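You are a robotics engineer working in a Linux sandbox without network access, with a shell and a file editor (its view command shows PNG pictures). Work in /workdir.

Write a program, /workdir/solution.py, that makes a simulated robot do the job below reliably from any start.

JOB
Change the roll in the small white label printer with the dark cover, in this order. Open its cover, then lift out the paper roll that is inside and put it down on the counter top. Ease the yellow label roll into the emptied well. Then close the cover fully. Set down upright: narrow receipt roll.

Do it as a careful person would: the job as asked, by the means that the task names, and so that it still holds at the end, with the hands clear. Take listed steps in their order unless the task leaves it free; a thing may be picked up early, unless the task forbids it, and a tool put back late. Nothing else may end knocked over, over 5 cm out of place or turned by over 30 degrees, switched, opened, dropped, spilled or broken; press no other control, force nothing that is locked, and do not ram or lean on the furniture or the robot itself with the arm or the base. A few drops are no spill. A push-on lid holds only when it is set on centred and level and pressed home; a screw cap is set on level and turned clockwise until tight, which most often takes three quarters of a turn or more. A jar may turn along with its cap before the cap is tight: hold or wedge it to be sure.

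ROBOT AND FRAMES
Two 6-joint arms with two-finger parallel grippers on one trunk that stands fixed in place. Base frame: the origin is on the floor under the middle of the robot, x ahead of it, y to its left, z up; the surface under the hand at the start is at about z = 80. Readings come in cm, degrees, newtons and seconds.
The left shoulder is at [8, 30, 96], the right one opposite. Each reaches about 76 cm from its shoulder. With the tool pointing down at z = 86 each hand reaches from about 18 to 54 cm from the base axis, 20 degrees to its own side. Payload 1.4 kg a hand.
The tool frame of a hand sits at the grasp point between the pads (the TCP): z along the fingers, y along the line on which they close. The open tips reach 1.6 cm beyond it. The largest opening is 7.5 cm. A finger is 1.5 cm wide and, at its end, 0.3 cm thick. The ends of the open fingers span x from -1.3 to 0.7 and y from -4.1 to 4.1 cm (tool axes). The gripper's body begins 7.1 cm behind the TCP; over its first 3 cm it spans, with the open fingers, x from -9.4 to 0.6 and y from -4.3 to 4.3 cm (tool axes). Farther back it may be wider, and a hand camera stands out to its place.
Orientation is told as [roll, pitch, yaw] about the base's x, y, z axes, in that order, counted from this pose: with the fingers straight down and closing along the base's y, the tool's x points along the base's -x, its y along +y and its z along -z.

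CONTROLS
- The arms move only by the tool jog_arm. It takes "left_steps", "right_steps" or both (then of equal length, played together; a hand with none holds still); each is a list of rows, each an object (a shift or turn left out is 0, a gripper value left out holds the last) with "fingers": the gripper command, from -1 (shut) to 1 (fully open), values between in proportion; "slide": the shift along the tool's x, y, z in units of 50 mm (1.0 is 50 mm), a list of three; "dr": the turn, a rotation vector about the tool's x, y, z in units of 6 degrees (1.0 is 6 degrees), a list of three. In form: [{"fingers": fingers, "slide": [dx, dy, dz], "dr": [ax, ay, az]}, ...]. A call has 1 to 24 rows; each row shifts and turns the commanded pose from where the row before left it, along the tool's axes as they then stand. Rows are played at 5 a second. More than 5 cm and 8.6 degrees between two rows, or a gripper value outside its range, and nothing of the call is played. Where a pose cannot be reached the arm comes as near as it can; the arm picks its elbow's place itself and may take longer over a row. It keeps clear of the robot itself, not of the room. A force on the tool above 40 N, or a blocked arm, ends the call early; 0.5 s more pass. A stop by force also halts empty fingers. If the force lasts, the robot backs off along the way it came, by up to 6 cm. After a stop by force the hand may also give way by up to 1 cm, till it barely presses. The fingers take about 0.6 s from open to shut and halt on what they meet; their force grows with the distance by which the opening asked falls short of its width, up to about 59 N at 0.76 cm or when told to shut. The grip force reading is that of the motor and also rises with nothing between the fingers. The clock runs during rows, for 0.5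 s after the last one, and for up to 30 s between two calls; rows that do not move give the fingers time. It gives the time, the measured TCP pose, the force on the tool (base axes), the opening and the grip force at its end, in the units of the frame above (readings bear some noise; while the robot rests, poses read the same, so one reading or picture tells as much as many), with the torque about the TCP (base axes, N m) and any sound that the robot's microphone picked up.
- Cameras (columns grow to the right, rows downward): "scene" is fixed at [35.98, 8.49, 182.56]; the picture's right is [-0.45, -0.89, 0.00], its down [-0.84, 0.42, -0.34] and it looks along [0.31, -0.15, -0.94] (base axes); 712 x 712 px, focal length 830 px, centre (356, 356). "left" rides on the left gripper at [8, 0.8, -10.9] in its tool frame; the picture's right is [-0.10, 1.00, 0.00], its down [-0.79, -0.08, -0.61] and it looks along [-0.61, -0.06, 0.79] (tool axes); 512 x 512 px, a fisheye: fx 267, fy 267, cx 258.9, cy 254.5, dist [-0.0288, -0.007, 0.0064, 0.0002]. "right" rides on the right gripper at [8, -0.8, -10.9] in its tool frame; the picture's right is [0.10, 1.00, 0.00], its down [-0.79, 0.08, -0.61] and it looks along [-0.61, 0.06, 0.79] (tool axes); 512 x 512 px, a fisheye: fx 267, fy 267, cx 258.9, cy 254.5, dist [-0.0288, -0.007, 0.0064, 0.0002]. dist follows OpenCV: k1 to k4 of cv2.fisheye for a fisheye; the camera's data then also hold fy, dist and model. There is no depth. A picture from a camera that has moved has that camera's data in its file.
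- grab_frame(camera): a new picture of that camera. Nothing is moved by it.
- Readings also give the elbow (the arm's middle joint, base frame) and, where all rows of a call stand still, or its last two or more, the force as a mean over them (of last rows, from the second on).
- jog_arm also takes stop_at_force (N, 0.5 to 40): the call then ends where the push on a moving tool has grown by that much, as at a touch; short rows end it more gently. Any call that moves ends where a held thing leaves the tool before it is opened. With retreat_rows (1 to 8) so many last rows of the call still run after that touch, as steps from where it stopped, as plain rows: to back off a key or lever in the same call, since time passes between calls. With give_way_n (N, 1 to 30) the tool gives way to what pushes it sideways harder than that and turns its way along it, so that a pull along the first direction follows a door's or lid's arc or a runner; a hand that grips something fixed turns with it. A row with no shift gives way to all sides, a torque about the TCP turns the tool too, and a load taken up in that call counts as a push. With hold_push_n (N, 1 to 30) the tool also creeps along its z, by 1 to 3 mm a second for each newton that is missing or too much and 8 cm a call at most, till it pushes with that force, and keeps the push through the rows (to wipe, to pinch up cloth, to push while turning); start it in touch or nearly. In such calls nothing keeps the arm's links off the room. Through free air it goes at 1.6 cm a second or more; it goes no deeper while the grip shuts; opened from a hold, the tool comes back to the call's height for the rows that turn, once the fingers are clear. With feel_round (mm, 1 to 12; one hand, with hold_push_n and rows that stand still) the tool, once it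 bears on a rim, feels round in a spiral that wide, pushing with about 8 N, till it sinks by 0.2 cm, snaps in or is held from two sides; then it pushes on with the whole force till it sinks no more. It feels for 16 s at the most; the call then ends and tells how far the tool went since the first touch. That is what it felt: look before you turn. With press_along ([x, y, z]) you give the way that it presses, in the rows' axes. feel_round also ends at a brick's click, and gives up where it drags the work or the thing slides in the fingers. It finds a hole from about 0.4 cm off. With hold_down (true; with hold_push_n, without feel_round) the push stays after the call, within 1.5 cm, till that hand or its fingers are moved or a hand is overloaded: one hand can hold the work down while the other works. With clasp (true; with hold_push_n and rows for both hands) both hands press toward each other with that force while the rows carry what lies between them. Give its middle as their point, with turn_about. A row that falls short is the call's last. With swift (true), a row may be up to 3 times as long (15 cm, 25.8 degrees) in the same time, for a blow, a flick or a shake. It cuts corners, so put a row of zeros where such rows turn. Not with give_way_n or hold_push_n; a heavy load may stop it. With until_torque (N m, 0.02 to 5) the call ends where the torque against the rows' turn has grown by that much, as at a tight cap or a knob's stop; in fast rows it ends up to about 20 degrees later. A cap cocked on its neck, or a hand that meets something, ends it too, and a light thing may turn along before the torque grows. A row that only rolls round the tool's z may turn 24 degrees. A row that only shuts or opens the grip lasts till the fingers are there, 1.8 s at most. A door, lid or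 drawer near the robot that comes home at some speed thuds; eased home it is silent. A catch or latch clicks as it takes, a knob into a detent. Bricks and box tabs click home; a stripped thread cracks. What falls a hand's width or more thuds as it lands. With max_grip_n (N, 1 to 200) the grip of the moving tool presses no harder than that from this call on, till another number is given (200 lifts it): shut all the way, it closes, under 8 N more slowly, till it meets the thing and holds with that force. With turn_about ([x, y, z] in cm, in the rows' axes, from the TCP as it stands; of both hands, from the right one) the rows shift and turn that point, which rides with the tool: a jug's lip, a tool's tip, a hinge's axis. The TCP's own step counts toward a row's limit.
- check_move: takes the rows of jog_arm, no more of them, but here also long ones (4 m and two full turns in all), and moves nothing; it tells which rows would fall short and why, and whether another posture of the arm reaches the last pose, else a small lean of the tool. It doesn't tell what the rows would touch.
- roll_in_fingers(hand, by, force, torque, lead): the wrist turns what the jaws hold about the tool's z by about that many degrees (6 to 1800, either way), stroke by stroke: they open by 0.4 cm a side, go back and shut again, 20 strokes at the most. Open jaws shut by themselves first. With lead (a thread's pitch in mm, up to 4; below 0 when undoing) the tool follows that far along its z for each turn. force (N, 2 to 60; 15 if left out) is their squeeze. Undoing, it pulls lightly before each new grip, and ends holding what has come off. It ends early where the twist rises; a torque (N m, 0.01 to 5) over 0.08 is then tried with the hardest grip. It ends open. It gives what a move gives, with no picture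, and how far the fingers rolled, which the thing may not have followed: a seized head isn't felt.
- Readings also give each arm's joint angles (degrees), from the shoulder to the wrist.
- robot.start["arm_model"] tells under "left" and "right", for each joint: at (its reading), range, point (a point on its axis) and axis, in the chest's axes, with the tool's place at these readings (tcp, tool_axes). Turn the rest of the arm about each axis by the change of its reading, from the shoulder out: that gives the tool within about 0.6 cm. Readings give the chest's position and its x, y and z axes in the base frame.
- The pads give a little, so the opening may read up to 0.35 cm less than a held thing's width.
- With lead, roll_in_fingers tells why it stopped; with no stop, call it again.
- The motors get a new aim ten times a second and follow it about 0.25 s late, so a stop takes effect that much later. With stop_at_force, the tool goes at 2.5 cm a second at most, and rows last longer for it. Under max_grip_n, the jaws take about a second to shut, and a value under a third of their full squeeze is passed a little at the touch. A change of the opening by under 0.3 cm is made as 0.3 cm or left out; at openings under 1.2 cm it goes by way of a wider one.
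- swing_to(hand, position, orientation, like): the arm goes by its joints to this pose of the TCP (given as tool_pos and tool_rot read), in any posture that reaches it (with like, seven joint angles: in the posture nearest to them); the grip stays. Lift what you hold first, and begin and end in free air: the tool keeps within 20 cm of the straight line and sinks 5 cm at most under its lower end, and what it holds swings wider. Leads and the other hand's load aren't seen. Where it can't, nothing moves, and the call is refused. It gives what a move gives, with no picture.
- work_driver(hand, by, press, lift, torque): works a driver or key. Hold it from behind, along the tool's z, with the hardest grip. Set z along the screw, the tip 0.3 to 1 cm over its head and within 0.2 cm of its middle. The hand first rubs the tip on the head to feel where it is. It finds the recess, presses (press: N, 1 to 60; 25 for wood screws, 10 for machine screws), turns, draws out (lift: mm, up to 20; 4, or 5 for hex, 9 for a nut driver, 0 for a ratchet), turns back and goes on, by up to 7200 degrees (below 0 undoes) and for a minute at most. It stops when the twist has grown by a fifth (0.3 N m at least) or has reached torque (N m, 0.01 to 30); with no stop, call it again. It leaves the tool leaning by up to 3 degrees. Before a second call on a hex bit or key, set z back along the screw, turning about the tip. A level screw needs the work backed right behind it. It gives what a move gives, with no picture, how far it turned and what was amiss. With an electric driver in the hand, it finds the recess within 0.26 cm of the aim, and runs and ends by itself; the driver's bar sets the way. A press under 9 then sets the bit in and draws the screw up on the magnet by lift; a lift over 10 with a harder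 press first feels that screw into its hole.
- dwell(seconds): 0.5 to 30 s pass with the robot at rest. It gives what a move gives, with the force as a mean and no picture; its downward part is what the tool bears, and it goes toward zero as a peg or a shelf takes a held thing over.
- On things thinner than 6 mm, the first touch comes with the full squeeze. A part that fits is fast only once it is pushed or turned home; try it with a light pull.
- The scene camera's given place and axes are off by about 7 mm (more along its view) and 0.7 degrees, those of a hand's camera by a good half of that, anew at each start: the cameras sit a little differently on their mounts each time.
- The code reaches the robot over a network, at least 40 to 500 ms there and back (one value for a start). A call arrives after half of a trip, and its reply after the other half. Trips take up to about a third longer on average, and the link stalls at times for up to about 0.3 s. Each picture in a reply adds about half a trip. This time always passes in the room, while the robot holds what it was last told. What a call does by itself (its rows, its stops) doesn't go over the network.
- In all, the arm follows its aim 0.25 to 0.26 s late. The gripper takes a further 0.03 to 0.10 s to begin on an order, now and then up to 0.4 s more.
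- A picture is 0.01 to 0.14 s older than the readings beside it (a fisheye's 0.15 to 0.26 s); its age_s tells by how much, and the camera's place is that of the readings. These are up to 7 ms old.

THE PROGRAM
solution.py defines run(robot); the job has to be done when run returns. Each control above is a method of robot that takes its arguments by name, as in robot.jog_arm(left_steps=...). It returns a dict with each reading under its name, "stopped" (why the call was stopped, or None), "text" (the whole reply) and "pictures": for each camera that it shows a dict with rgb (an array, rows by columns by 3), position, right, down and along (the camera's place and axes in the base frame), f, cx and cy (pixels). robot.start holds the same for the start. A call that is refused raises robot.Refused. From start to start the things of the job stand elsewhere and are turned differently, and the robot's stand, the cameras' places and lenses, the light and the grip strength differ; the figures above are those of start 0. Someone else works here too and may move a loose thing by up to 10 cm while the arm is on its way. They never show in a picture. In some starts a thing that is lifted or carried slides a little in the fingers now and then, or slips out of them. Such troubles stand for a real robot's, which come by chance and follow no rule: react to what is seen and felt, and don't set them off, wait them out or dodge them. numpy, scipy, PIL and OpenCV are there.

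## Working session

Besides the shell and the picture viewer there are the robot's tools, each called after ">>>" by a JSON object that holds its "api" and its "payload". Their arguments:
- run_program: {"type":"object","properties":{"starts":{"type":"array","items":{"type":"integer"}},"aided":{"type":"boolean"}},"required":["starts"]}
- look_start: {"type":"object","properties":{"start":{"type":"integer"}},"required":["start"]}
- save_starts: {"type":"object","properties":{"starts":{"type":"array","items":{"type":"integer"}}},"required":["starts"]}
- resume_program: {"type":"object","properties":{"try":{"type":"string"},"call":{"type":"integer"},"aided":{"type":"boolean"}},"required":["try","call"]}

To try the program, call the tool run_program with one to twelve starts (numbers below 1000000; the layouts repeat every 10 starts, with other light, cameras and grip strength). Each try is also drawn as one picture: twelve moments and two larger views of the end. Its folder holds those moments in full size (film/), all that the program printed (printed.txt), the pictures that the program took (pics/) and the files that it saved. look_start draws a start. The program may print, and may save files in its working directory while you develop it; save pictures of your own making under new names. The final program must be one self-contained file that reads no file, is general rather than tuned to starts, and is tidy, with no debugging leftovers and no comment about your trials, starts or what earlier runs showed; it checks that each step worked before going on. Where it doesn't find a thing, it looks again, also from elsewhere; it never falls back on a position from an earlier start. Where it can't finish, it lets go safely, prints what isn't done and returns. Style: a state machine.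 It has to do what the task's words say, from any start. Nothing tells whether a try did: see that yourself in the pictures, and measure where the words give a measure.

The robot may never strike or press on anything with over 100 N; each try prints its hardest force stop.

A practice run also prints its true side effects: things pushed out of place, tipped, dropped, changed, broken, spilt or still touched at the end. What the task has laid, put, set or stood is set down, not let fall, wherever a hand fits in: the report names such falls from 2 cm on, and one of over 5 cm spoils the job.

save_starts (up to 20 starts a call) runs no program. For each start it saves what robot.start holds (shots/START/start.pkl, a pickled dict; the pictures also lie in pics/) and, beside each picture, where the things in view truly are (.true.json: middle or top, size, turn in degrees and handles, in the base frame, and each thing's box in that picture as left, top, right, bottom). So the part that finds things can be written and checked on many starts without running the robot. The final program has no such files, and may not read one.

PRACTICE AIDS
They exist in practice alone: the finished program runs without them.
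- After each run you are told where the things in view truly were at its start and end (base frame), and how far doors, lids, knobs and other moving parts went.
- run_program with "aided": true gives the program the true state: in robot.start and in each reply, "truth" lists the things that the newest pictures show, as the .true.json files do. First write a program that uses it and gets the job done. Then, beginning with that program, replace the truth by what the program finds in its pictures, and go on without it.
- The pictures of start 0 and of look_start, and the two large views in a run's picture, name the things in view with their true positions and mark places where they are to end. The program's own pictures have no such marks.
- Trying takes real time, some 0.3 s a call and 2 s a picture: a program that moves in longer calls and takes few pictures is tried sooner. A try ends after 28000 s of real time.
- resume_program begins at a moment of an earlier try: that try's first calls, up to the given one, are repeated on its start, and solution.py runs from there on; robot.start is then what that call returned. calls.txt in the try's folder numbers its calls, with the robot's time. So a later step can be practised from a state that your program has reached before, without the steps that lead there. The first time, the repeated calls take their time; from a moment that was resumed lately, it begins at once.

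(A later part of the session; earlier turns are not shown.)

```bash
cd /workdir && ls && ls dev runs && wc -l dev/main.py && sed -n 1,420p dev/main.py
```

```text
dev
pics
runs
shots
solution.py
start0
tools_sum.py
dev:
ba.py
base.py
cam.py
common.py
data.py
e1.py
e2.py
e3.py
e4.py
e5.py
e6.py
fing.py
fit.py
geo.py
kin.py
main.py
mont.py
mounts.pkl
par.pkl
pm.py
stiff.py
t1.py
t2.py
t3.py
t4.py
t5.py
t6.py
wrap.py

runs:
002_start0
003_start0
004_start0
005_start1
005_start4
005_start5
007_start0
008_start0
009_start0
010_start0
1032 dev/main.py
"""Changes the roll in the small white label printer with the dark cover.

One hand pries the cover open, stands the old roll on the counter, eases the yellow roll into the well,
draws the cover down and presses it home. Things are found by fitting their outlines to the pictures.
The printer also serves as the landmark that tells where the hand truly is.

Lengths are in cm, angles in degrees, forces in N.
"""
import itertools

import cv2
import numpy as np
from scipy.spatial.transform import Rotation

X, Y, Z = np.eye(3)
COUNTER_Z = 80.0

# The printer's shape. Origin: the middle of the well, level with the top; x to the back, y to the left.
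HEIGHT, WELL_DEPTH, WELL_HALF = 11.0, 5.0, 4.4
BODY = np.array([(-9.0, -15.42, -HEIGHT), (9.0, 6.58, 0.0)])
PANEL = np.array([(-8.16, -14.6, 0.05), (8.03, -6.95, 0.05)])
DISPLAY = np.array([(-3.24, -13.75, 0.18), (-1.5, -7.92, 0.18)])
SLOT = np.array([(-9.0, -4.44, -7.61), (-9.0, 4.57, -7.1)])
BAND = np.array([(-9.0, -14.8, -9.95), (-9.0, 5.9, -8.5)])
KEY = np.array([(-7.25, -12.55, 0.0), (-5.15, -9.15, 1.0)])
SWITCH = np.array([(3.7, -13.45, 0.0), (7.3, -11.25, 0.9)])
PLATE = np.array([(-5.46, -5.44, 0.29), (5.56, 5.44, 1.19)])
RISER = np.array([(-5.5, -3.47, 1.2), (-4.9, 3.47, 2.7)])
TAB = np.array([(-7.68, -3.47, 2.7), (-4.96, 3.47, 3.49)])
HINGE = np.array([5.6, 0.0, 0.7])
WALLS = [np.array([(-9.0, BODY[0, 1], -HEIGHT), (-4.8, BODY[1, 1], 0.0)]),
         np.array([BODY[0], (9.0, -4.7, 0.0)]), np.array([(-9.0, 4.7, -HEIGHT), BODY[1]]),
         np.array([(4.7, BODY[0, 1], -HEIGHT), BODY[1]])]
COVER_OPEN = 76.0

ROLL_RADIUS, ROLL_LENGTH, CORE_RADIUS = 2.2, 4.5, 0.72

# The gripper, in the tool's axes. A rib is a finger's (far edge in x, thickness in y) at a given z.
TOOL_DOWN = np.diag([-1.0, 1.0, -1.0])
FULL_OPENING, FINGER_EDGE = 7.5, 0.7
FINGER_RIBS = ((-1.4, 0.3, 1.65), (-2.9, 0.8, -1.0), (-5.3, 2.3, -4.8), (-6.0, 2.6, -7.0))
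TIP = np.array([0.0, 0.0, 1.55])
TIP_CORNER = np.array([FINGER_EDGE, 0.0, 1.55])
JOINT_STIFFNESS = np.array([80.0, 80.0, 80.0, 80.0, 10.0, 10.0, 10.0])  # N m per radian
ROLL_GRIP = 20.0

GREY = (0.3, 0.4, 0.3)


class Setback(Exception):
    """A step did not work out."""


# ---------------------------------------------------------------- geometry

def unit(v):
    return v / (np.linalg.norm(v, axis=-1, keepdims=True) + 1e-12)


def turn(vector):
    """Rotation matrix of a rotation vector."""
    return cv2.Rodrigues(np.radians(np.asarray(vector, float)))[0]


def turn_of(matrix):
    """Rotation vector of a rotation matrix."""
    return np.degrees(Rotation.from_matrix(matrix).as_rotvec())


def aim(tilt, yaw=0.0, spin=0.0):
    """Tool axes: tilt 0 points down and 90 ahead; spin rolls about the fingers."""
    return turn(Z * yaw) @ turn(-Y * tilt) @ TOOL_DOWN @ turn(Z * spin)


def heading(vector):
    return np.degrees(np.arctan2(vector[1], vector[0]))


class Frame:
    """A rigid placement with origin p and axes R. Calling it carries points out of it."""

    def __init__(self, p=(0, 0, 0), R=np.eye(3)):
        self.p, self.R = np.array(p, float), R

    def __call__(self, points):
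        return np.asarray(points, float) @ self.R.T + self.p

    def __matmul__(self, other):
        return Frame(self(other.p), self.R @ other.R)

    def __add__(self, shift):
        return Frame(self.p + shift, self.R)

    @property
    def inverse(self):
        return Frame(-self.p @ self.R, self.R.T)

    def nudged(self, x):
        """Shifted by x[:3] and turned about its origin by x[3:], both in the outer axes."""
        return Frame(self.p + x[:3], turn(x[3:]) @ self.R)

    def nudge_to(self, other):
        return np.r_[other.p - self.p, turn_of(other.R @ self.R.T)]

    def edges(self, edges):
        """Carries edge samples (point, tangent, way to the brighter side) out of this frame."""
        out = edges @ self.R.T
        out[:, 0] += self.p
        return out


def behind(box, eye, points, margin=0.0):
    """Which points a box, grown by margin, hides from eye."""
    way = points - eye + 1e-9
    a, b = (box[0] - margin - eye) / way, (box[1] + margin - eye) / way
    enter, leave = np.minimum(a, b).max(1), np.maximum(a, b).min(1)
    return (enter < leave) & (leave > 0) & (enter < 1)


def box_distance(box, points):
    """Distance of points from a box, negative inside it."""
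    beyond = np.maximum(box[0] - points, points - box[1])
    return np.linalg.norm(np.maximum(beyond, 0), axis=-1) + np.minimum(beyond.max(-1), 0)


def corners(*spans):
    return np.array(list(itertools.product(*spans)), float)


def finger_points(width, side):
    return np.array([(x, side * (width / 2 + y), z)
                     for far, thickness, z in FINGER_RIBS for x in (far, FINGER_EDGE) for y in (0, thickness)])


def cover_frame(angle):
    return Frame(HINGE, turn(Y * angle)) @ Frame(-HINGE)


# ---------------------------------------------------------------- outlines
# An outline is an array of edge samples: a point, the tangent there and the way to the brighter side.

def line(a, b, brighter, count):
    a, b = np.array(a, float), np.array(b, float)
    share = (np.arange(count)[:, None] + 0.5) / count
    return np.stack(np.broadcast_arrays(a + share * (b - a), unit(b - a), np.array(brighter, float)), 1)


def arc(radius, z, start, end, outward, upward, count):
    angles = start + (np.arange(count) + 0.5) / count * (end - start)
    radial = np.c_[np.cos(angles), np.sin(angles), np.zeros(count)]
    return np.stack([radius * radial + z * Z, np.cross(Z, radial), outward * radial + upward * Z], 1)


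def rectangle(box, outward, counts):
    """Outline of a flat box; outward is 1 where its surroundings are brighter, else -1."""
    low, high = box
    i, j = np.flatnonzero(high != low)
    out = []
    for along, across, count in ((i, j, counts[0]), (j, i, counts[1])):
        step, side = np.eye(3)[along] * (high - low), outward * np.eye(3)[across]
        if count:
            out += [line(low, low + step, -side, count), line(high - step, high, side, count)]
    return np.concatenate(out)


def silhouette(box, radius, eye, outward, spacing=1.0):
    """Outline of a box with rounded edges, as seen from eye."""
    inner = box + [[radius], [-radius]]
    facing = np.array([eye < box[0], eye > box[1]])
    out = [np.zeros((0, 3, 3))]
    for along, a, b in itertools.product(range(3), (0, 1), (0, 1)):
        i, j = (along + 1) % 3, (along + 2) % 3
        if facing[a, i] != facing[b, j]:
            ends = inner.copy()
            ends[:, i], ends[:, j] = inner[a, i], inner[b, j]
            normal = unit(np.cross(np.eye(3)[along], ends[0] - eye))
            normal *= np.sign(normal[i] * (a - 0.5) + normal[j] * (b - 0.5))
            count = int(np.ceil((box[1, along] - box[0, along]) / spacing))
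            out.append(line(*(ends + radius * normal), outward * normal, count))
    return np.concatenate(out)


def unhidden(edges, eye, boxes, frame=Frame(), margin=0.15):
    """The edge samples that none of the boxes hides; frame leads into the boxes' axes."""
    hidden = [behind(box, frame(eye), frame(edges[:, 0]), margin) for box in boxes]
    return edges[~np.any(hidden, axis=0)]


def body_outline(eye, cover):
    upper = silhouette(BODY + [(0.14, 0.14, 0), (-0.14, -0.14, 0)], 0.17, eye, -1)
    lower = silhouette(BODY, 0.17, eye, -1)
    out = [upper[(upper[:, 0, 2] > -4.8) & (upper[:, 0, 0] < 8)],
           lower[(np.abs(lower[:, 0, 2] + 6.8) < 1.6) & (lower[:, 0, 0] < 8)]]
    if eye[2] > 1:
        out += [rectangle(PANEL, 1, (16, 10)), rectangle(DISPLAY, -1, (3, 8))]
    if eye[0] < -10:
        out += [rectangle(BAND, 1, (18, 0)), rectangle(SLOT, 1, (10, 1))]
        if eye[2] > 1 and cover > 20:
            out.append(line((-5.04, -4, 0), (-5.04, 4, 0), -X, 9))
    edges = unhidden(np.concatenate(out), eye, (KEY, SWITCH))
    return unhidden(edges, eye, (PLATE, RISER, TAB), cover_frame(cover).inverse)


def cover_outline(eye, cover):
    """In the cover's own axes. The tab counts only where it does not stand before the dark plate."""
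    plate = unhidden(silhouette(PLATE, 0.15, eye, 1, 0.9), eye, (RISER, TAB))
    tab = unhidden(silhouette(TAB, 0.3, eye, 1, 0.65), eye, (RISER, PLATE))
    beyond = np.stack([eye + 3 * (tab[:, 0] - eye)] * 3, 1)
    tab = tab[~(behind(PLATE, eye, beyond[:, 0], 0.15) | behind(RISER, eye, beyond[:, 0], 0.15))]
    return unhidden(np.concatenate([plate, tab]), eye, (BODY,), cover_frame(cover), -0.05)


def printer_outline(eye, cover):
    frame = cover_frame(cover)
    return np.concatenate([body_outline(eye, cover), frame.edges(cover_outline(frame.inverse(eye), cover))])


def roll_outline(eye):
    """About the roll's middle, with z along its core."""
    facing = np.arctan2(eye[1], eye[0])
    half = np.arccos(min(1.0, ROLL_RADIUS / max(np.hypot(eye[0], eye[1]), 1e-6)))
    out = []
    for side in (-1, 1):
        z = side * ROLL_LENGTH / 2
        if side * eye[2] > ROLL_LENGTH / 2:
            out.append(arc(ROLL_RADIUS, z, facing + half, facing + 2 * np.pi - half, -1, 0, 16))
            if side * (eye[2] - z) > 0.2 * np.linalg.norm(eye):
                out.append(arc(CORE_RADIUS, z, 0, 2 * np.pi, 1, 0, 14))
        elif half > 0.3:
            out.append(arc(ROLL_RADIUS, z, facing - half, facing + half, 0, -side, 12))
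        if half > 0.3:
            radial = turn(Z * np.degrees(facing + side * half)) @ X
            out.append(line(ROLL_RADIUS * radial - z * Z, ROLL_RADIUS * radial + z * Z, -radial, 9))
    return np.concatenate(out)


def finger_outline(width):
    out = []
    for side in (-1, 1):
        def at(x, y, z):
            return np.array([x, side * (width / 2 + y), z])
        out += [line(at(0.7, 0.325, 1.3), at(0.7, 0.73, -1.0), side * Y, 10),
                line(at(0.7, 1.03, -1.8), at(0.79, 2.18, -4.8), side * Y, 14),
                line(at(-1.26, 0.09, 1.2), at(-2.8, 0.09, -1.0), -side * Y, 8),
                line(at(-2.8, 0.09, -1.0), at(-3.91, 0.09, -2.8), -side * Y, 8),
                line(at(0.7, 0.13, 1.55), at(0.7, 0.17, 1.55), (0.6, 0, 0.8), 3)]
    return np.concatenate(out)


# ---------------------------------------------------------------- pictures

def sample(image, pixels, method=cv2.INTER_LINEAR):
    """Values of an image at an array of pixels; zero outside it."""
    shape = pixels.shape[:-1]
    grid = pixels.reshape(-1, shape[-1], 2).astype("f4")
    return cv2.remap(image, grid, None, method).reshape(shape + image.shape[2:])


class View:
    """A picture with its lens and the place of its camera (axes: right, down, along)."""

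    def __init__(self, picture):
        self.rgb = picture["rgb"].astype("f4")
        u, _, vt = np.linalg.svd(np.array([picture[k] for k in ("right", "down", "along")], float).T)
        self.frame = Frame(picture["position"], u @ vt)
        self.focal = np.array([picture["f"], picture.get("fy", picture["f"])], float)
        self.centre = np.array([picture["cx"], picture["cy"]], float)
        self.dist = picture["dist"] if picture.get("model") == "fisheye" else None
        self.free = np.pad(np.ones(np.array(self.rgb.shape[:2]) - 4, np.uint8), 2)
        if self.dist is not None:
            rows, columns = np.indices(self.free.shape)
            self.free[np.hypot(columns - self.centre[0], rows - self.centre[1]) > 1.04 * self.focal[0]] = 0

    def _spread(self, angle):
        return 1 + sum(k * angle ** (2 * i + 2) for i, k in enumerate(self.dist))

    def project(self, points):
        """Pixels of points given in the camera's axes."""
        if self.dist is None:
            return points[..., :2] / np.maximum(points[..., 2:], 0.1) * self.focal + self.centre
        radius = np.hypot(points[..., 0], points[..., 1]) + 1e-9
        angle = np.minimum(np.arctan2(radius, points[..., 2]), 1.6)
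        return points[..., :2] * (angle * self._spread(angle) / radius)[..., None] * self.focal + self.centre

    def on_level(self, pixel, z):
        """Where the ray of a pixel comes down to the height z, or None."""
        flat = (np.asarray(pixel, float) - self.centre) / self.focal
        ray = np.r_[flat, 1.0]
        if self.dist is not None:
            angle = bent = np.linalg.norm(flat)
            for _ in range(8):
                angle = bent / self._spread(angle)
            ray = np.r_[unit(flat) * np.sin(angle), np.cos(angle)]
        ray = self.frame.R @ ray
        return self.frame.p + ray * (z - self.frame.p[2]) / ray[2] if ray[2] < -0.05 else None

    def shows(self, points):
        """Which points (camera's axes) lie in the free part of the picture."""
        return sample(self.free, self.project(points), cv2.INTER_NEAREST) > 0

    def hide(self, points):
        """Takes the hull of some points (camera's axes) out of the free part."""
        hull = cv2.convexHull(self.project(points).astype("i4"))
        cv2.fillConvexPoly(self.free, hull, 0)
        cv2.polylines(self.free, [hull], True, 0, 7)

    def slopes(self, mix, blur=1.0):
        """Gradient picture of a mix of the colour channels."""
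        grey = cv2.GaussianBlur(self.rgb @ np.array(mix, "f4"), (0, 0), blur)
        return np.dstack([cv2.Sobel(grey, cv2.CV_32F, 1, 0), cv2.Sobel(grey, cv2.CV_32F, 0, 1)]) / 8

    def tints(self):
        """Pictures of log(red / green), log(blue / green) and green."""
        red, green, blue = cv2.split(cv2.GaussianBlur(self.rgb, (0, 0), 1.2) + 4)
        return np.log(red / green), np.log(blue / green), green

    def blobs(self, mask, least):
        """Middle pixels of the patches of a mask, largest first."""
        count, _, stats, middles = cv2.connectedComponentsWithStats(mask.astype(np.uint8) & self.free)
        return [middles[i] for i in sorted(range(1, count), key=lambda i: -stats[i, 4]) if stats[i, 4] >= least]

    def visible(self, outline, frame):
        """The free part of outline(eye) for a thing that stands at frame (camera's axes)."""
        edges = outline(frame.inverse.p)
        return edges[self.shows(frame(edges[:, 0]))] if len(edges) else edges

    def edge_pixels(self, edges):
        """Pixels of edge samples and their normals toward the brighter side."""
        points = edges[:, 0]
        pixels = self.project(points)
        normals = unit(self.project(points + 0.01 * edges[:, 1]) - pixels)[:, ::-1] * [-1, 1]
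        side = ((self.project(points + 0.01 * edges[:, 2]) - pixels) * normals).sum(1)
        return pixels, normals * np.sign(side)[:, None]


def seek_edges(slopes, pixels, normals, reach, least):
    """Offsets along the normals to the likeliest dark-to-bright step, and where there is one."""
    steps = np.arange(-reach - 0.5, reach + 0.51, 0.5)
    tangents = (normals[:, ::-1] * [-1, 1])[:, None]
    track = pixels[:, None] + steps[:, None] * normals[:, None]
    values = sum(sample(slopes, track + k * tangents, cv2.INTER_CUBIC) for k in (-1, 0, 1)) / 3
    rise, askew = (values * normals[:, None]).sum(-1), np.abs((values * tangents).sum(-1))
    mid = rise[:, 1:-1]
    peak = (mid >= rise[:, :-2]) & (mid > rise[:, 2:]) & (mid > least) & (mid > 1.5 * askew[:, 1:-1])
    merit = np.where(peak, np.sqrt(np.abs(mid)) * np.exp(-0.5 * (steps[1:-1] / reach) ** 2), 0)
    rows, best = np.arange(len(pixels)), merit.argmax(1)
    before, at, after = (rise[rows, best + k] for k in range(3))
    found = merit[rows, best] > 0
    offsets = steps[best + 1] + 0.25 * (before - after) / np.minimum(before - 2 * at + after, -1e-6)
    return np.where(found, offsets, 0), found


def fit_outline(view, slopes, outline, place, sigma, reaches, x=None, least=2.0):
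    """Moves a thing until its outline lies on the picture's edges.

    place(x) is its frame in the camera's axes, with x expected within sigma of zero.
    Returns x, the share of the samples that lie on an edge, and their number."""
    sigma = np.array(sigma, float)
    x = np.zeros(len(sigma)) if x is None else np.array(x, float)
    for reach in reaches:
        edges = view.visible(outline, place(x))
        if len(edges) < 8:
            return x, 0.0, 0
        pixels, normals = view.edge_pixels(place(x).edges(edges))
        offsets, found = seek_edges(slopes, pixels, normals, reach, least)
        moves = np.array([view.project(place(x + d)(edges[:, 0])) - pixels for d in np.diag(sigma / 100)])
        jacobian = 100 * (moves * normals).sum(-1).T
        step = np.zeros(len(x))
        for scale in (1.0, 0.5, 0.3, 0.25, 0.25):
            weights = found / (1 + ((offsets - jacobian @ step) / (scale * reach)) ** 2) ** 2
            normal = jacobian.T @ (jacobian * weights[:, None]) + np.eye(len(x))
            step = np.linalg.solve(normal, jacobian.T @ (weights * offsets) - x / sigma)
        x += step * sigma
    on_edge = found & (np.abs(offsets - jacobian @ step) < 1.2)
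    return x, on_edge.mean(), on_edge.sum()


def best_shift(view, slopes, outline, frame, spread, full=4.0):
    """Swings a thing about the camera, by up to spread pixels, to where the edges best support it.

    Returns the support (0 to 1) and the swung frame."""
    edges = frame.edges(view.visible(outline, frame))
    if len(edges) < 12:
        return 0.0, frame
    steps = np.arange(-(spread // 3), spread // 3 + 1) * 3 / view.focal[0]
    sight = unit(edges[:, 0].mean(0))
    across = unit(np.cross(Y, sight))
    swings = Rotation.from_rotvec(corners(steps, steps) @ [across, np.cross(sight, across)]).as_matrix()
    pixels = view.project(edges[:, 0] @ swings.transpose(0, 2, 1))
    values = sample(slopes, pixels) * sample(view.free, pixels, cv2.INTER_NEAREST)[..., None]
    rise, size = (values * view.edge_pixels(edges)[1]).sum(-1), np.linalg.norm(values, axis=-1)
    support = (np.clip(rise / full, 0, 1) * (rise / (size + 1e-6)) ** 4).mean(1)
    return support.max(), Frame(R=swings[support.argmax()]) @ frame


def find_printer(view, cover):
    """The printer's frame, searched for round every green key and red switch in view, or None."""
    red, blue, green = view.tints()
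    coarse, fine = view.slopes(GREY, 2.0), view.slopes(GREY)

    def outline(eye):
        return body_outline(eye, cover)

    guesses = []
    for mask, part in (((red < -0.35) & (blue < -0.1) & (green > 50), KEY), (red > 0.6, SWITCH)):
        for pixel in view.blobs(mask, 15)[:6]:
            point = view.on_level(pixel, COUNTER_Z + HEIGHT + part[1, 2])
            if point is None or np.linalg.norm(point[:2]) > 110:
                continue
            for yaw in range(-48, 49, 6):
                guess = Frame(point, turn(Z * yaw)) @ Frame(-part.mean(0) - Z * part[1, 2] / 2)
                support, seen = best_shift(view, coarse, outline, view.frame.inverse @ guess, 6)
                guesses.append((support, Frame((view.frame @ seen).p, guess.R)))
    best, most = None, 0.55
    for _, guess in sorted(guesses, key=lambda entry: -entry[0])[:4]:
        def place(x):
            return view.frame.inverse @ guess.nudged(x)
        slack = 0.5 if view.dist is None else 3.0
        x, share, count = fit_outline(view, fine, outline, place, (2, 2, 1, slack, slack, 5), (8, 6, 4, 3, 2, 2))
        if share > most and count > 40:
```

```bash
cd /workdir && sed -n 420,900p dev/main.py; cat dev/wrap.py
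```

```text
        if share > most and count > 40:
            found = guess.nudged(x)
            best, most = Frame((*found.p[:2], COUNTER_Z + HEIGHT), turn(Z * heading(found.R[:, 0]))), share
    return best


class Roll:
    """One of the two rolls: how it looks and where it was last seen."""

    def __init__(self, name, mix, patches):
        self.name, self.mix, self.patches = name, mix, patches
        self.frame = None

    @property
    def upright(self):
        return abs(self.frame.R[2, 2]) > 0.9


def yellow_patches(red, blue, green):
    return (-blue - 2 * red > 0.3) & (red > -0.15) & (green > 40)


def white_patches(red, blue, green):
    return (red - blue < 0.27) & (red > -0.15) & (green > 70)


def find_roll(view, roll, printer, hints=()):
    """The frame of a standing or lying roll, searched for at the hints and where its colour shows."""
    coarse, fine = view.slopes(roll.mix, 2.0), view.slopes(roll.mix, 1.2)
    patches = cv2.morphologyEx(roll.patches(*view.tints()).astype(np.uint8), cv2.MORPH_OPEN, np.ones((5, 5)))
    places = list(hints)
    for pixel in view.blobs(patches, 100)[:12]:
        for level in (COUNTER_Z, printer.p[2] - WELL_DEPTH):
            point = view.on_level(pixel, level + ROLL_RADIUS)
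            if point is not None and support_level(printer, point) == level and np.linalg.norm(point[:2]) < 90:
                places.append(point)
    attitudes = [np.eye(3)] + [turn(Z * yaw) @ turn(Y * 90) for yaw in range(0, 180, 20)]
    guesses = []
    for place, attitude in itertools.product(places, attitudes):
        guess = Frame((*place[:2], support_level(printer, place) + ROLL_RADIUS), attitude)

        def outline(eye, into=printer.inverse @ guess):
            return unhidden(roll_outline(eye), eye, WALLS, into)

        spread = min(45, 2.5 * view.focal[0] / np.linalg.norm(guess.p - view.frame.p))
        support, seen = best_shift(view, coarse, outline, view.frame.inverse @ guess, spread, 1.5)
        point = view.on_level(view.project(seen.p), guess.p[2])
        if point is not None:
            guesses.append((support, Frame(point, attitude), outline))
    best, most = None, 0.6
    for _, guess, outline in sorted(guesses, key=lambda entry: -entry[0])[:5]:
        def place(x):
            return view.frame.inverse @ guess.nudged(x)
        x, share, count = fit_outline(view, fine, outline, place, (1, 1, 0.4, 1, 1, 10), (6, 4, 3, 2, 2), least=0.8)
        inside = place(x)(corners((-1.3, 0, 1.3), (-1.3, 0, 1.3), (-1.5, 0, 1.5)))
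        tinted = sample(patches, view.project(inside), cv2.INTER_NEAREST)[view.shows(inside)]
        if share > most and count >= 18 and tinted.sum() > 0.3 * len(tinted):
            best, most = guess.nudged(x), share
    return best


def in_well(printer, point):
    return np.abs(printer.inverse(point)[:2]).max() < WELL_HALF


def support_level(printer, point):
    """Height of the surface that a thing at point rests on."""
    if in_well(printer, point):
        return printer.p[2] - WELL_DEPTH
    local = printer.inverse(point)[:2]
    return printer.p[2] if np.all((local > BODY[0, :2]) & (local < BODY[1, :2])) else COUNTER_Z


# ---------------------------------------------------------------- the arm

class Chain:
    """The arm's kinematics, in the coordinates of its readings."""

    def __init__(self, model, chest):
        self.zero = np.array(model["at"], float)
        self.limits = np.array(model["range"], float).T
        self.points, self.axes = chest(model["point"]), np.array(model["axis"]) @ chest.R.T
        self.tool = chest @ Frame(model["tcp"], np.array(model["tool_axes"]).T)

    def forward(self, angles):
        """The tool's frame, and a point and the axis of each joint."""
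        link, points, axes = Frame(), [], []
        for point, axis, angle in zip(self.points, self.axes, angles - self.zero):
            points.append(link(point))
            axes.append(link.R @ axis)
            swing = turn(axis * angle)
            link = link @ Frame(point - swing @ point, swing)
        return link @ self.tool, np.array(points), np.array(axes)

    def solve(self, goal):
        """Joint angles for a tool frame with some room left in every joint, or None."""
        margins = np.array([(3, 3, 0, 28, 3, 3, 3), (-3, -3, 0, -8, -3, -3, -3)])
        weights = np.array([1, 1, 1, 0.3, 0.3, 0.3])
        angles = np.array([heading(goal.p - self.points[0]), 30, 0, 90, 20, 90, 0])
        for _ in range(25):
            tool, points, axes = self.forward(angles)
            miss = weights * tool.nudge_to(goal)
            if np.linalg.norm(miss) < 0.02:
                return angles
            jacobian = (weights * np.c_[np.radians(np.cross(axes, tool.p - points)), axes]).T
            step = jacobian.T @ np.linalg.solve(jacobian @ jacobian.T + 1e-4 * np.eye(6), miss)
            angles = np.clip(angles + step * min(1, 25 / np.abs(step).max()), *(self.limits + margins))
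        return None

    def leaning(self, goal, point, force):
        """The command under which the soft joints, held at goal, push down with force at a tool point."""
        angles = self.solve(goal)
        if angles is None:
            return goal + -Z * force
        tool, points, axes = self.forward(angles)
        torques = (np.cross(tool(point) - points, -Z * force) * axes).sum(1) / 100
        return self.forward(angles + np.degrees(torques / JOINT_STIFFNESS))[0]


class Arm:
    """One arm. Goals are true tool frames; error leads from the reading to the true frame."""

    def __init__(self, robot, hand):
        self.robot, self.hand, self.reply = robot, hand, robot.start
        chest = Frame(self.reply["chest position"], np.array(self.reply["chest axes"]).T)
        self.chain = Chain(self.reply["arm_model"][hand], chest)
        self.command = self.reading
        self.error = np.zeros(6)
        self.lag = np.zeros(6)
        self.heard = ""
        self.mount = self.reading.inverse @ View(self.reply["pictures"][hand]).frame

    @property
    def reading(self):
        axes = Rotation.from_euler("xyz", self.reply[self.hand + "_tool_rot"], degrees=True).as_matrix()
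        return Frame(self.reply[self.hand + "_tool_pos"], axes @ TOOL_DOWN)

    @property
    def tool(self):
        return self.reading.nudged(self.error)

    @property
    def width(self):
        return self.reply[self.hand + "_gripper_width"]

    def as_read(self, goal):
        return goal.nudged(-self.error)

    def reaches(self, *goals):
        return all(self.chain.solve(self.as_read(goal)) is not None for goal in goals)

    def calibrate(self, picture):
        """Finds the camera's true seat on the hand from the fingers' outline; tells whether it did."""
        view = View(picture)
        x, share, _ = fit_outline(view, view.slopes((0.4, 0.4, 0.2)), lambda eye: finger_outline(self.width),
                                  lambda x: self.mount.nudged(x).inverse, (0.8, 0.5, 0.8, 0.5, 0.5, 0.5),
                                  (14, 14, 10, 8, 6, 4, 3, 2, 2))
        if share > 0.7:
            self.mount = self.mount.nudged(x)
        return share > 0.7

    def picture(self):
        return self.robot.grab_frame(camera=self.hand)["pictures"][self.hand]

    def view(self, picture=None):
        """A new picture of the hand's camera, with the gripper masked out."""
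        view = View(picture or self.picture())
        view.frame = self.tool @ self.mount
        for part in (finger_points(self.width, -1), finger_points(self.width, 1),
                     corners((-9.5, 0.9), (-5.2, 5.2), (-7.0, -12.0))):
            view.hide(self.mount.inverse(part))
        return view

    def play(self, commands, opening=None, step=2.5, rest=1, **options):
        """Runs the commanded pose through frames, while the fingers go evenly to opening."""
        rows, at = [], self.command
        for command in commands:
            shift, twist = command.p - at.p, turn_of(at.R.T @ command.R)
            count = int(np.ceil(max(np.linalg.norm(shift) / step, np.linalg.norm(twist) / min(8, 3 * step), 1)))
            for _ in range(count):
                rows.append({"slide": (shift @ at.R / count / 5).tolist(), "dr": (twist / count / 6).tolist()})
                at = Frame(at.p + shift / count, at.R @ turn(twist / count))
        if opening is not None:
            for row, width in zip(rows, np.linspace(self.width, opening, len(rows) + 1)[1:]):
                row["fingers"] = float(np.clip(2 * width / FULL_OPENING - 1, -1, 1))
        rows += [{"slide": [0.0, 0.0, 0.0]} for _ in range(rest)]
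        self.command = at
        for first in range(0, len(rows), 24):
            self.reply = self.robot.jog_arm(**{self.hand + "_steps": rows[first:first + 24]}, **options)
            self.heard += str(self.reply.get("heard", ""))
            if self.reply["stopped"]:
                self.command, self.lag = self.reading, np.zeros(6)
                raise Setback(f"the move was stopped ({self.reply['stopped']})")

    def travel(self, *goals, **options):
        """A free move through goals."""
        self.lag = np.zeros(6)
        self.move(*goals, **options)

    def move(self, *goals, **options):
        """A move that keeps the lead which the joints' friction has called for so far."""
        self.play([self.as_read(goal).nudged(self.lag) for goal in goals], **options)

    def learn_lag(self, goal):
        limits = np.array([2, 2, 3, 4, 4, 4])
        self.lag = np.clip(self.lag + self.tool.nudge_to(goal), -limits, limits)

    def settle(self, goal, within=0.25, tries=4, **options):
        """Moves to goal and corrects the command until the tool is there; returns the distance left."""
        self.move(goal, **options)
        for _ in range(tries):
            if np.linalg.norm(goal.p - self.tool.p) <= within:
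                break
            self.learn_lag(goal)
            self.move(goal)
        return np.linalg.norm(goal.p - self.tool.p)

    def lean(self, goal, point, force):
        return self.chain.leaning(self.as_read(goal), point, force)

    def fingers(self, opening, force=200):
        self.play([self.command], opening, rest=2, max_grip_n=force)


# ---------------------------------------------------------------- the job

def sink_depth(tilt):
    """How far below the rim the TCP may go before the fingers' thick part meets the well's sides."""
    return 3.2 * np.cos(np.radians(tilt)) - FINGER_EDGE * np.sin(np.radians(tilt))


def tilt_of(frame):
    return np.degrees(np.arccos(-frame.R[2, 2]))


class Job:
    """The state machine. A state does one step, checks it, and returns the name of the next state."""

    TRIES = 5

    def __init__(self, robot):
        self.robot = robot
        self.arm = None
        self.printer = None
        self.cover = 0.0
        self.old = Roll("old roll", (-0.6, 0.0, 1.0), white_patches)
        self.new = Roll("yellow roll", (-0.45, 1.0, -0.5), yellow_patches)
        self.held = None
        self.done = dict.fromkeys(("open the cover", "stand the old roll on the counter",
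                                   "put the yellow roll into the well", "close the cover"), False)

    def run(self):
        state, visits = "survey", {}
        while state != "finished":
            visits[state] = visits.get(state, 0) + 1
            if visits[state] > self.TRIES:
                return self.give_up()
            try:
                state = getattr(self, state)()
            except (Setback, self.robot.Refused) as setback:
                print(f"{state}: {setback}")
                state = self.recover(state)
        print("The roll is changed and the cover is shut.")

    # ------------------------------------------------------------ poses

    def pose(self, point, tilt, spin=0.0, yaw=0.0, at=np.zeros(3)):
        """The tool frame that puts the tool point at onto a point of the printer's frame."""
        return self.printer @ Frame(point, aim(tilt, yaw, spin)) @ Frame(-at)

    def steepest(self, least, *points, **how):
        """The smallest tilt, from least on, at which the tool reaches all points."""
        for tilt in np.arange(least, 100, 2.0):
            if self.arm.reaches(*(self.pose(point, tilt, **how) for point in points)):
                return tilt
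        raise Setback("the printer is out of reach")

    def overview(self):
        point = (-16, -2, 14)
        return self.pose(point, self.steepest(45, point))

    def well_tilt(self):
        return self.steepest(45, (0.3, 0, -1), (0, 0, 4.5))

    # ------------------------------------------------------------ looking

    def scene(self):
        return View(self.robot.grab_frame(camera="scene")["pictures"]["scene"])

    def track(self, view, wide=False, cover_known=True):
        """Corrects the hand's pose from the printer's outline; tells whether that was found."""
        arm, tool = self.arm, self.arm.tool
        slopes = view.slopes(GREY)

        def outline(eye):
            return (printer_outline if cover_known else body_outline)(eye, self.cover)

        def place(x):
            return (tool.nudged(x) @ arm.mount).inverse @ self.printer

        fits = [] if wide else [fit_outline(view, slopes, outline, place, (0.5,) * 3 + (1.2,) * 3, (9, 7, 5, 3, 2, 2))]
        if wide or fits[0][1] < 0.7:
            coarse, seen = view.slopes(GREY, 2.0), place(np.zeros(6))
            for roll, nearer in itertools.product((-4, 0, 4), (-2, 0, 2)) if wide else ((0, 0),):
                start = Frame(seen.p + nearer * unit(seen.p), turn(unit(seen.p) * roll) @ seen.R)
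                _, swung = best_shift(view, coarse, outline, start, 66 if wide else 30)
                x = tool.nudge_to(self.printer @ swung.inverse @ arm.mount.inverse)
                fits.append(fit_outline(view, slopes, outline, place, (1.5,) * 3 + (3,) * 3,
                                        (10, 8, 6, 4, 3, 2, 2), x))
        x, share, count = max(fits, key=lambda fit: fit[1] * fit[2])
        if share < 0.6 or count < 35:
            return False
        arm.error = arm.reading.nudge_to(tool.nudged(x))
        view.frame = arm.tool @ arm.mount
        return True

    def look(self, needed=True, **how):
        """Takes a picture with the hand's camera and corrects the hand's pose from it."""
        view = self.arm.view()
        if self.held:
            reach = ROLL_RADIUS + 0.2
            view.hide((self.arm.mount.inverse @ self.held[1])(corners((-reach, reach), (-reach, reach), (-3, 2.5))))
        if not self.track(view, **how) and needed:
            raise Setback("the printer is not where it was")
        return view

    def measure_cover(self):
        """Looks at the cover and returns how far it stands open."""
        view = self.look(cover_known=False)
        seen, coarse = view.frame.inverse @ self.printer, view.slopes(GREY, 2.0)

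        def support(angle):
            return best_shift(view, coarse, lambda eye: cover_outline(eye, angle), seen @ cover_frame(angle), 0)[0]

        guess = max(np.arange(0.0, 80.0), key=support)
        x, share, _ = fit_outline(view, view.slopes(GREY), lambda eye: cover_outline(eye, guess),
                                  lambda x: seen @ cover_frame(guess + x[0]), (2,), (4, 3, 2))
        if share < 0.35:
            raise Setback("the cover can't be made out")
        self.cover = float(np.clip(guess + x[0], 0, 79))
        return self.cover

    def spot_roll(self, roll, view, *hints):
        """Looks for a roll in one picture; tells whether it is there."""
        frame = find_roll(view, roll, self.printer, hints)
        if frame is not None:
            roll.frame = frame
        return frame is not None

    def search_roll(self, roll):
        """Looks for a roll from more and more places."""
        hints = [] if roll.frame is None else [roll.frame.p]
        if self.spot_roll(roll, self.look(needed=False), *hints) or self.spot_roll(roll, self.scene(), *hints):
            return
        for point, tilt in (((-24, 0, 7), 20), ((-24, -16, 7), 20), ((-24, 18, 7), 20), ((-6, 0, 11), 45)):
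            self.arm.travel(self.pose(point, self.steepest(tilt, point)), opening=FULL_OPENING)
            if self.spot_roll(roll, self.look(needed=False), *hints) or self.spot_roll(roll, self.scene(), *hints):
                return
        raise Setback(f"the {roll.name} is nowhere to be seen")

    # ------------------------------------------------------------ states

    def survey(self):
        """Finds the printer, picks the nearer hand and learns how far that is from its readings."""
        start = self.robot.start["pictures"]
        scene = View(start["scene"]) if self.arm is None else self.scene()
        self.printer = find_printer(scene, self.cover)
        if self.arm is None:
            hand = "left" if self.printer is not None and self.printer.p[1] > 0 else "right"
            self.arm = Arm(self.robot, hand)
            calibrated = self.arm.calibrate(start[hand])
            if self.printer is not None and not self.spot_roll(self.new, scene):
                self.spot_roll(self.new, self.arm.view(start[hand]))
            self.arm.travel(self.arm.tool + 7 * Z)
            if not calibrated:
                self.arm.calibrate(self.arm.picture())
        self.arm.travel(self.overview(), opening=FULL_OPENING)
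        self.look(wide=True)
        self.look()
        return "pry_cover"

    def pry_cover(self):
        """Spreads the fingers between the tab and the printer's top, which frees the catch."""
        arm = self.arm

        def tip(x, z):
            return self.pose((x, 0, z), 82, 90, at=TIP)

        arm.travel(self.pose((-16, 0, 8), 70, 90), opening=0, max_grip_n=200)
        self.look()
        arm.settle(tip(-12.5, 2.0), 0.4)
        self.look()
        arm.settle(tip(-9.5, 1.2))
        self.look()
        arm.settle(tip(-6.3, 1.2), 0.3, 2, step=1.0)
        self.look(needed=False)
        x, y, z = self.printer.inverse(arm.tool(TIP))
        if not (-7.0 < x < -5.0 and abs(y) < 1.5 and 0.1 < z < 2.3):
            raise Setback("the fingertips did not get under the tab")
        arm.move(tip(-6.3, 1.3), opening=1.4, rest=0)
        arm.move(tip(-6.3, 2.7), opening=4.2, step=0.2)
        self.cover = 12.0
        if self.measure_cover() < 6:
            raise Setback("the catch did not let go")
        return "swing_cover"

    def swing_cover(self):
        """Pushes the cover up from below."""
        arm = self.arm

        def under(angle):
            return self.pose(cover_frame(angle)((-3.2, 0, 0)), 78, 90, at=TIP)

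        arm.fingers(0)
        arm.settle(self.pose((-6.3, 0, 1.4), 78, 90, at=TIP), 0.4, 2, step=1.0)
        arm.move(self.pose((-3.3, 0, 1.5), 78, 90, at=TIP), step=1.0, rest=0)
        arm.move(*map(under, np.arange(18, 67, 6)), step=1.0)
        arm.learn_lag(under(66))
        arm.settle(under(COVER_OPEN), 0.3, 2, step=0.5)
        self.cover = COVER_OPEN
        arm.travel(self.pose((-10, 0, 12), 72, 90), self.overview(), opening=FULL_OPENING)
        if self.measure_cover() < 70:
            raise Setback("the cover is not wide open")
        self.done["open the cover"] = True
        return "take_old"

    def take_from_well(self, roll):
        arm, tilt = self.arm, self.well_tilt()

        def over(z, back=0.0):
            x, y, _ = self.printer.inverse(roll.frame.p)
            return self.pose((x + 0.2 - back, y, z), tilt)

        arm.travel(self.pose((-4, 0, 9), tilt), opening=6.2, max_grip_n=200)
        if not self.spot_roll(roll, self.look(), self.printer((0, 0, 0))):
            raise Setback(f"the {roll.name} is not in the well")
        arm.settle(over(5.5, 1.0), 0.4, 2)
        self.spot_roll(roll, self.look(), roll.frame.p)
        arm.settle(over(2.8), 0.2, step=1.0)
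        for z, opening in ((0.6, 6.0), (-sink_depth(tilt), 5.3)):
            arm.move(over(z), opening=opening, step=0.6)
            arm.learn_lag(over(z))
        if arm.settle(over(z), 0.3, 1) > 0.9:
            raise Setback("the fingers did not get down beside the roll")
        self.grip(roll)
        arm.move(over(5.5), self.pose((-3, 0, 7), tilt), step=1.2)

    def grip(self, roll):
        self.arm.fingers(0, ROLL_GRIP)
        if not 3.7 < self.arm.width < 4.9:
            raise Setback(f"the fingers did not close on the {roll.name}")
        seat = self.arm.tool.inverse @ roll.frame
        self.held = (roll, Frame(seat.p * (1, 0, 1), seat.R))

    def take_old(self):
        self.take_from_well(self.old)
        return "stand_old"

    def free_spot(self):
        """A place on the counter before the printer, clear of the yellow roll."""
        def cost(point):
            gap = 99 if self.new.frame is None else np.linalg.norm((self.printer(point) - self.new.frame.p)[:2])
            return np.linalg.norm(point[:2] - (-20, 8)) + 5 * max(0, 20 - gap)
        return self.printer(min(corners((-22, -19), np.arange(-10, 29, 2), (-HEIGHT,)), key=cost))

    def placing(self, foot, tilt, yaw):
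        """The tool frame that brings the held roll down on a point."""
        axes, seat = aim(tilt, yaw), self.held[1]
        rise = abs((axes @ seat.R)[2, 2])
        height = rise * ROLL_LENGTH / 2 + np.sqrt(max(0.0, 1 - rise ** 2)) * ROLL_RADIUS
        return Frame(foot + height * Z - axes @ seat.p, axes)

    def upright_tilt(self):
        """The tilt at which the held roll stands upright."""
        core = self.held[1].R[:, 2]
        return np.degrees(np.arctan2(core[0], core[2])) % 180

    def set_down(self, goal, opening):
        """Lowers the held roll until it bears, and lets go."""
        arm = self.arm
        arm.move(goal + 1.5 * Z, step=0.7)


# ---- development recorder
import pickle as _pk, time as _time, sys as _sys
_run = run
_OUT = open('out.txt', 'w')
np.set_printoptions(precision=2, suppress=True, linewidth=200)
def _log(*a): _OUT.write(' '.join(map(str, a)) + '\n'); _OUT.flush()
_print = print
def print(*a): _print(*a); _log('PRINT', *a)
class _Rec:
    def __init__(s, robot): s.r = robot; s.start = robot.start; s.Refused = robot.Refused; s.calls = []; s.truth = {}; s.note(robot.start)
    def note(s, r):
        for t in r.get('truth', []): s.truth[t['name']] = t
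    def __getattr__(s, n):
        def f(**k):
            r = getattr(s.r, n)(**k); s.note(r)
            s.calls.append((n, k, {a: ([t for t in b if 'roll' in t['name'] or t['name'].startswith('label printer')] if a == 'truth' else b) for a, b in r.items()}))
            if n == 'jog_arm':
                ex = [l for l in r['text'].split('\n') if not l.startswith(('left', 'right', 'chest', 'clock'))]
                if ex: _log('   !', len(s.calls), ex)
            return r
        return f
def _tr(j):
    T = j.robot.truth; o = []
    for n, k in (('label printer', 'P'), ('narrow receipt roll', 'W'), ('yellow label roll', 'Y')):
        if n in T: o.append('%s%s/%s' % (k, T[n]['centre'], T[n]['yaw'] + 90 if k == 'P' else T[n].get('tilt')))
    if 'label printer lid' in T: o.append('lid %s' % T['label printer lid']['now'])
    return ' '.join(o).replace(', ', ',')
_J = []
def _hook(cls, name, after):
    f = getattr(cls, name)
    def g(s, *a, **k):
        r = f(s, *a, **k); after(s, r, a, k); return r
    setattr(cls, name, g)
def _before(name):
    f = getattr(Job, name)
    def g(s, *a): _log('==', name, len(s.robot.calls), 't', s.arm.reply['clock'] if s.arm else 0, _tr(s)); return f(s, *a)
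    setattr(Job, name, g)
for _n in ('survey pry_cover swing_cover take_old stand_old take_new load_new draw_cover latch_cover check recover give_up').split():
    if hasattr(Job, _n): _before(_n)
_fit = fit_outline; _last = []
def fit_outline(*a, **k):
    r = _fit(*a, **k); _last.append(r); return r
def _best():
    b = max(_last, key=lambda f: f[1]) if _last else (0, 0, 0); _last.clear(); return '%.2f/%d' % b[1:]
_hook(Job, 'track', lambda s, r, a, k: _log('  track', len(s.robot.calls), r, _best(), s.arm.error))
_hook(Job, 'measure_cover', lambda s, r, a, k: _log('  cover', round(r, 1), _best(), _tr(s)))
_hook(Job, 'spot_roll', lambda s, r, a, k: _log('  spot', len(s.robot.calls), a[0].name, 'scene' if a[1].dist is None else 'hand', r, _best(), *((s.printer.inverse(a[0].frame.p), 'up' if a[0].upright else 'LYING %d' % heading(a[0].frame.R[:, 2])) if r else ()), _rel(s, a[0])))
def _rel(j, roll):
    T = j.robot.truth; n = 'narrow receipt roll' if roll is j.old else 'yellow label roll'
    if n not in T or 'label printer' not in T: return ''
    P = Frame(np.array(T['label printer']['centre']) + [0, 0, 5.5], turn(Z * (T['label printer']['yaw'] + 90))) @ Frame((0, 4.45, 0))
    return 'true %s tilt %s' % (P.inverse(T[n]['centre']), T[n].get('tilt'))
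def _pl(s, r, a, k):
    j = _J[0]
    if j.printer is not None:
        _log('    mv', len(j.robot.calls), 'tcp', j.printer.inverse(s.tool.p), 'tilt %.0f' % tilt_of(s.tool), 'dev', s.reading.p - s.command.p, 'lag', s.lag[:3], 'w', s.width, 'F', s.reply[s.hand + '_wrist_force'], _rel(j, j.held[0]) if j.held else '')
_hook(Arm, 'play', _pl)
_hook(Job, '__init__', lambda s, r, a, k: _J.append(s))
def run(robot):
    rec = _Rec(robot); t = _time.process_time()
    try: _run(rec)
    finally:
        _log('END', _tr(_J[0]), 'cpu %.0f' % (_time.process_time() - t), 'calls', len(rec.calls))
        _pk.dump((robot.start, rec.calls), open('rec.pkl', 'wb'))
```

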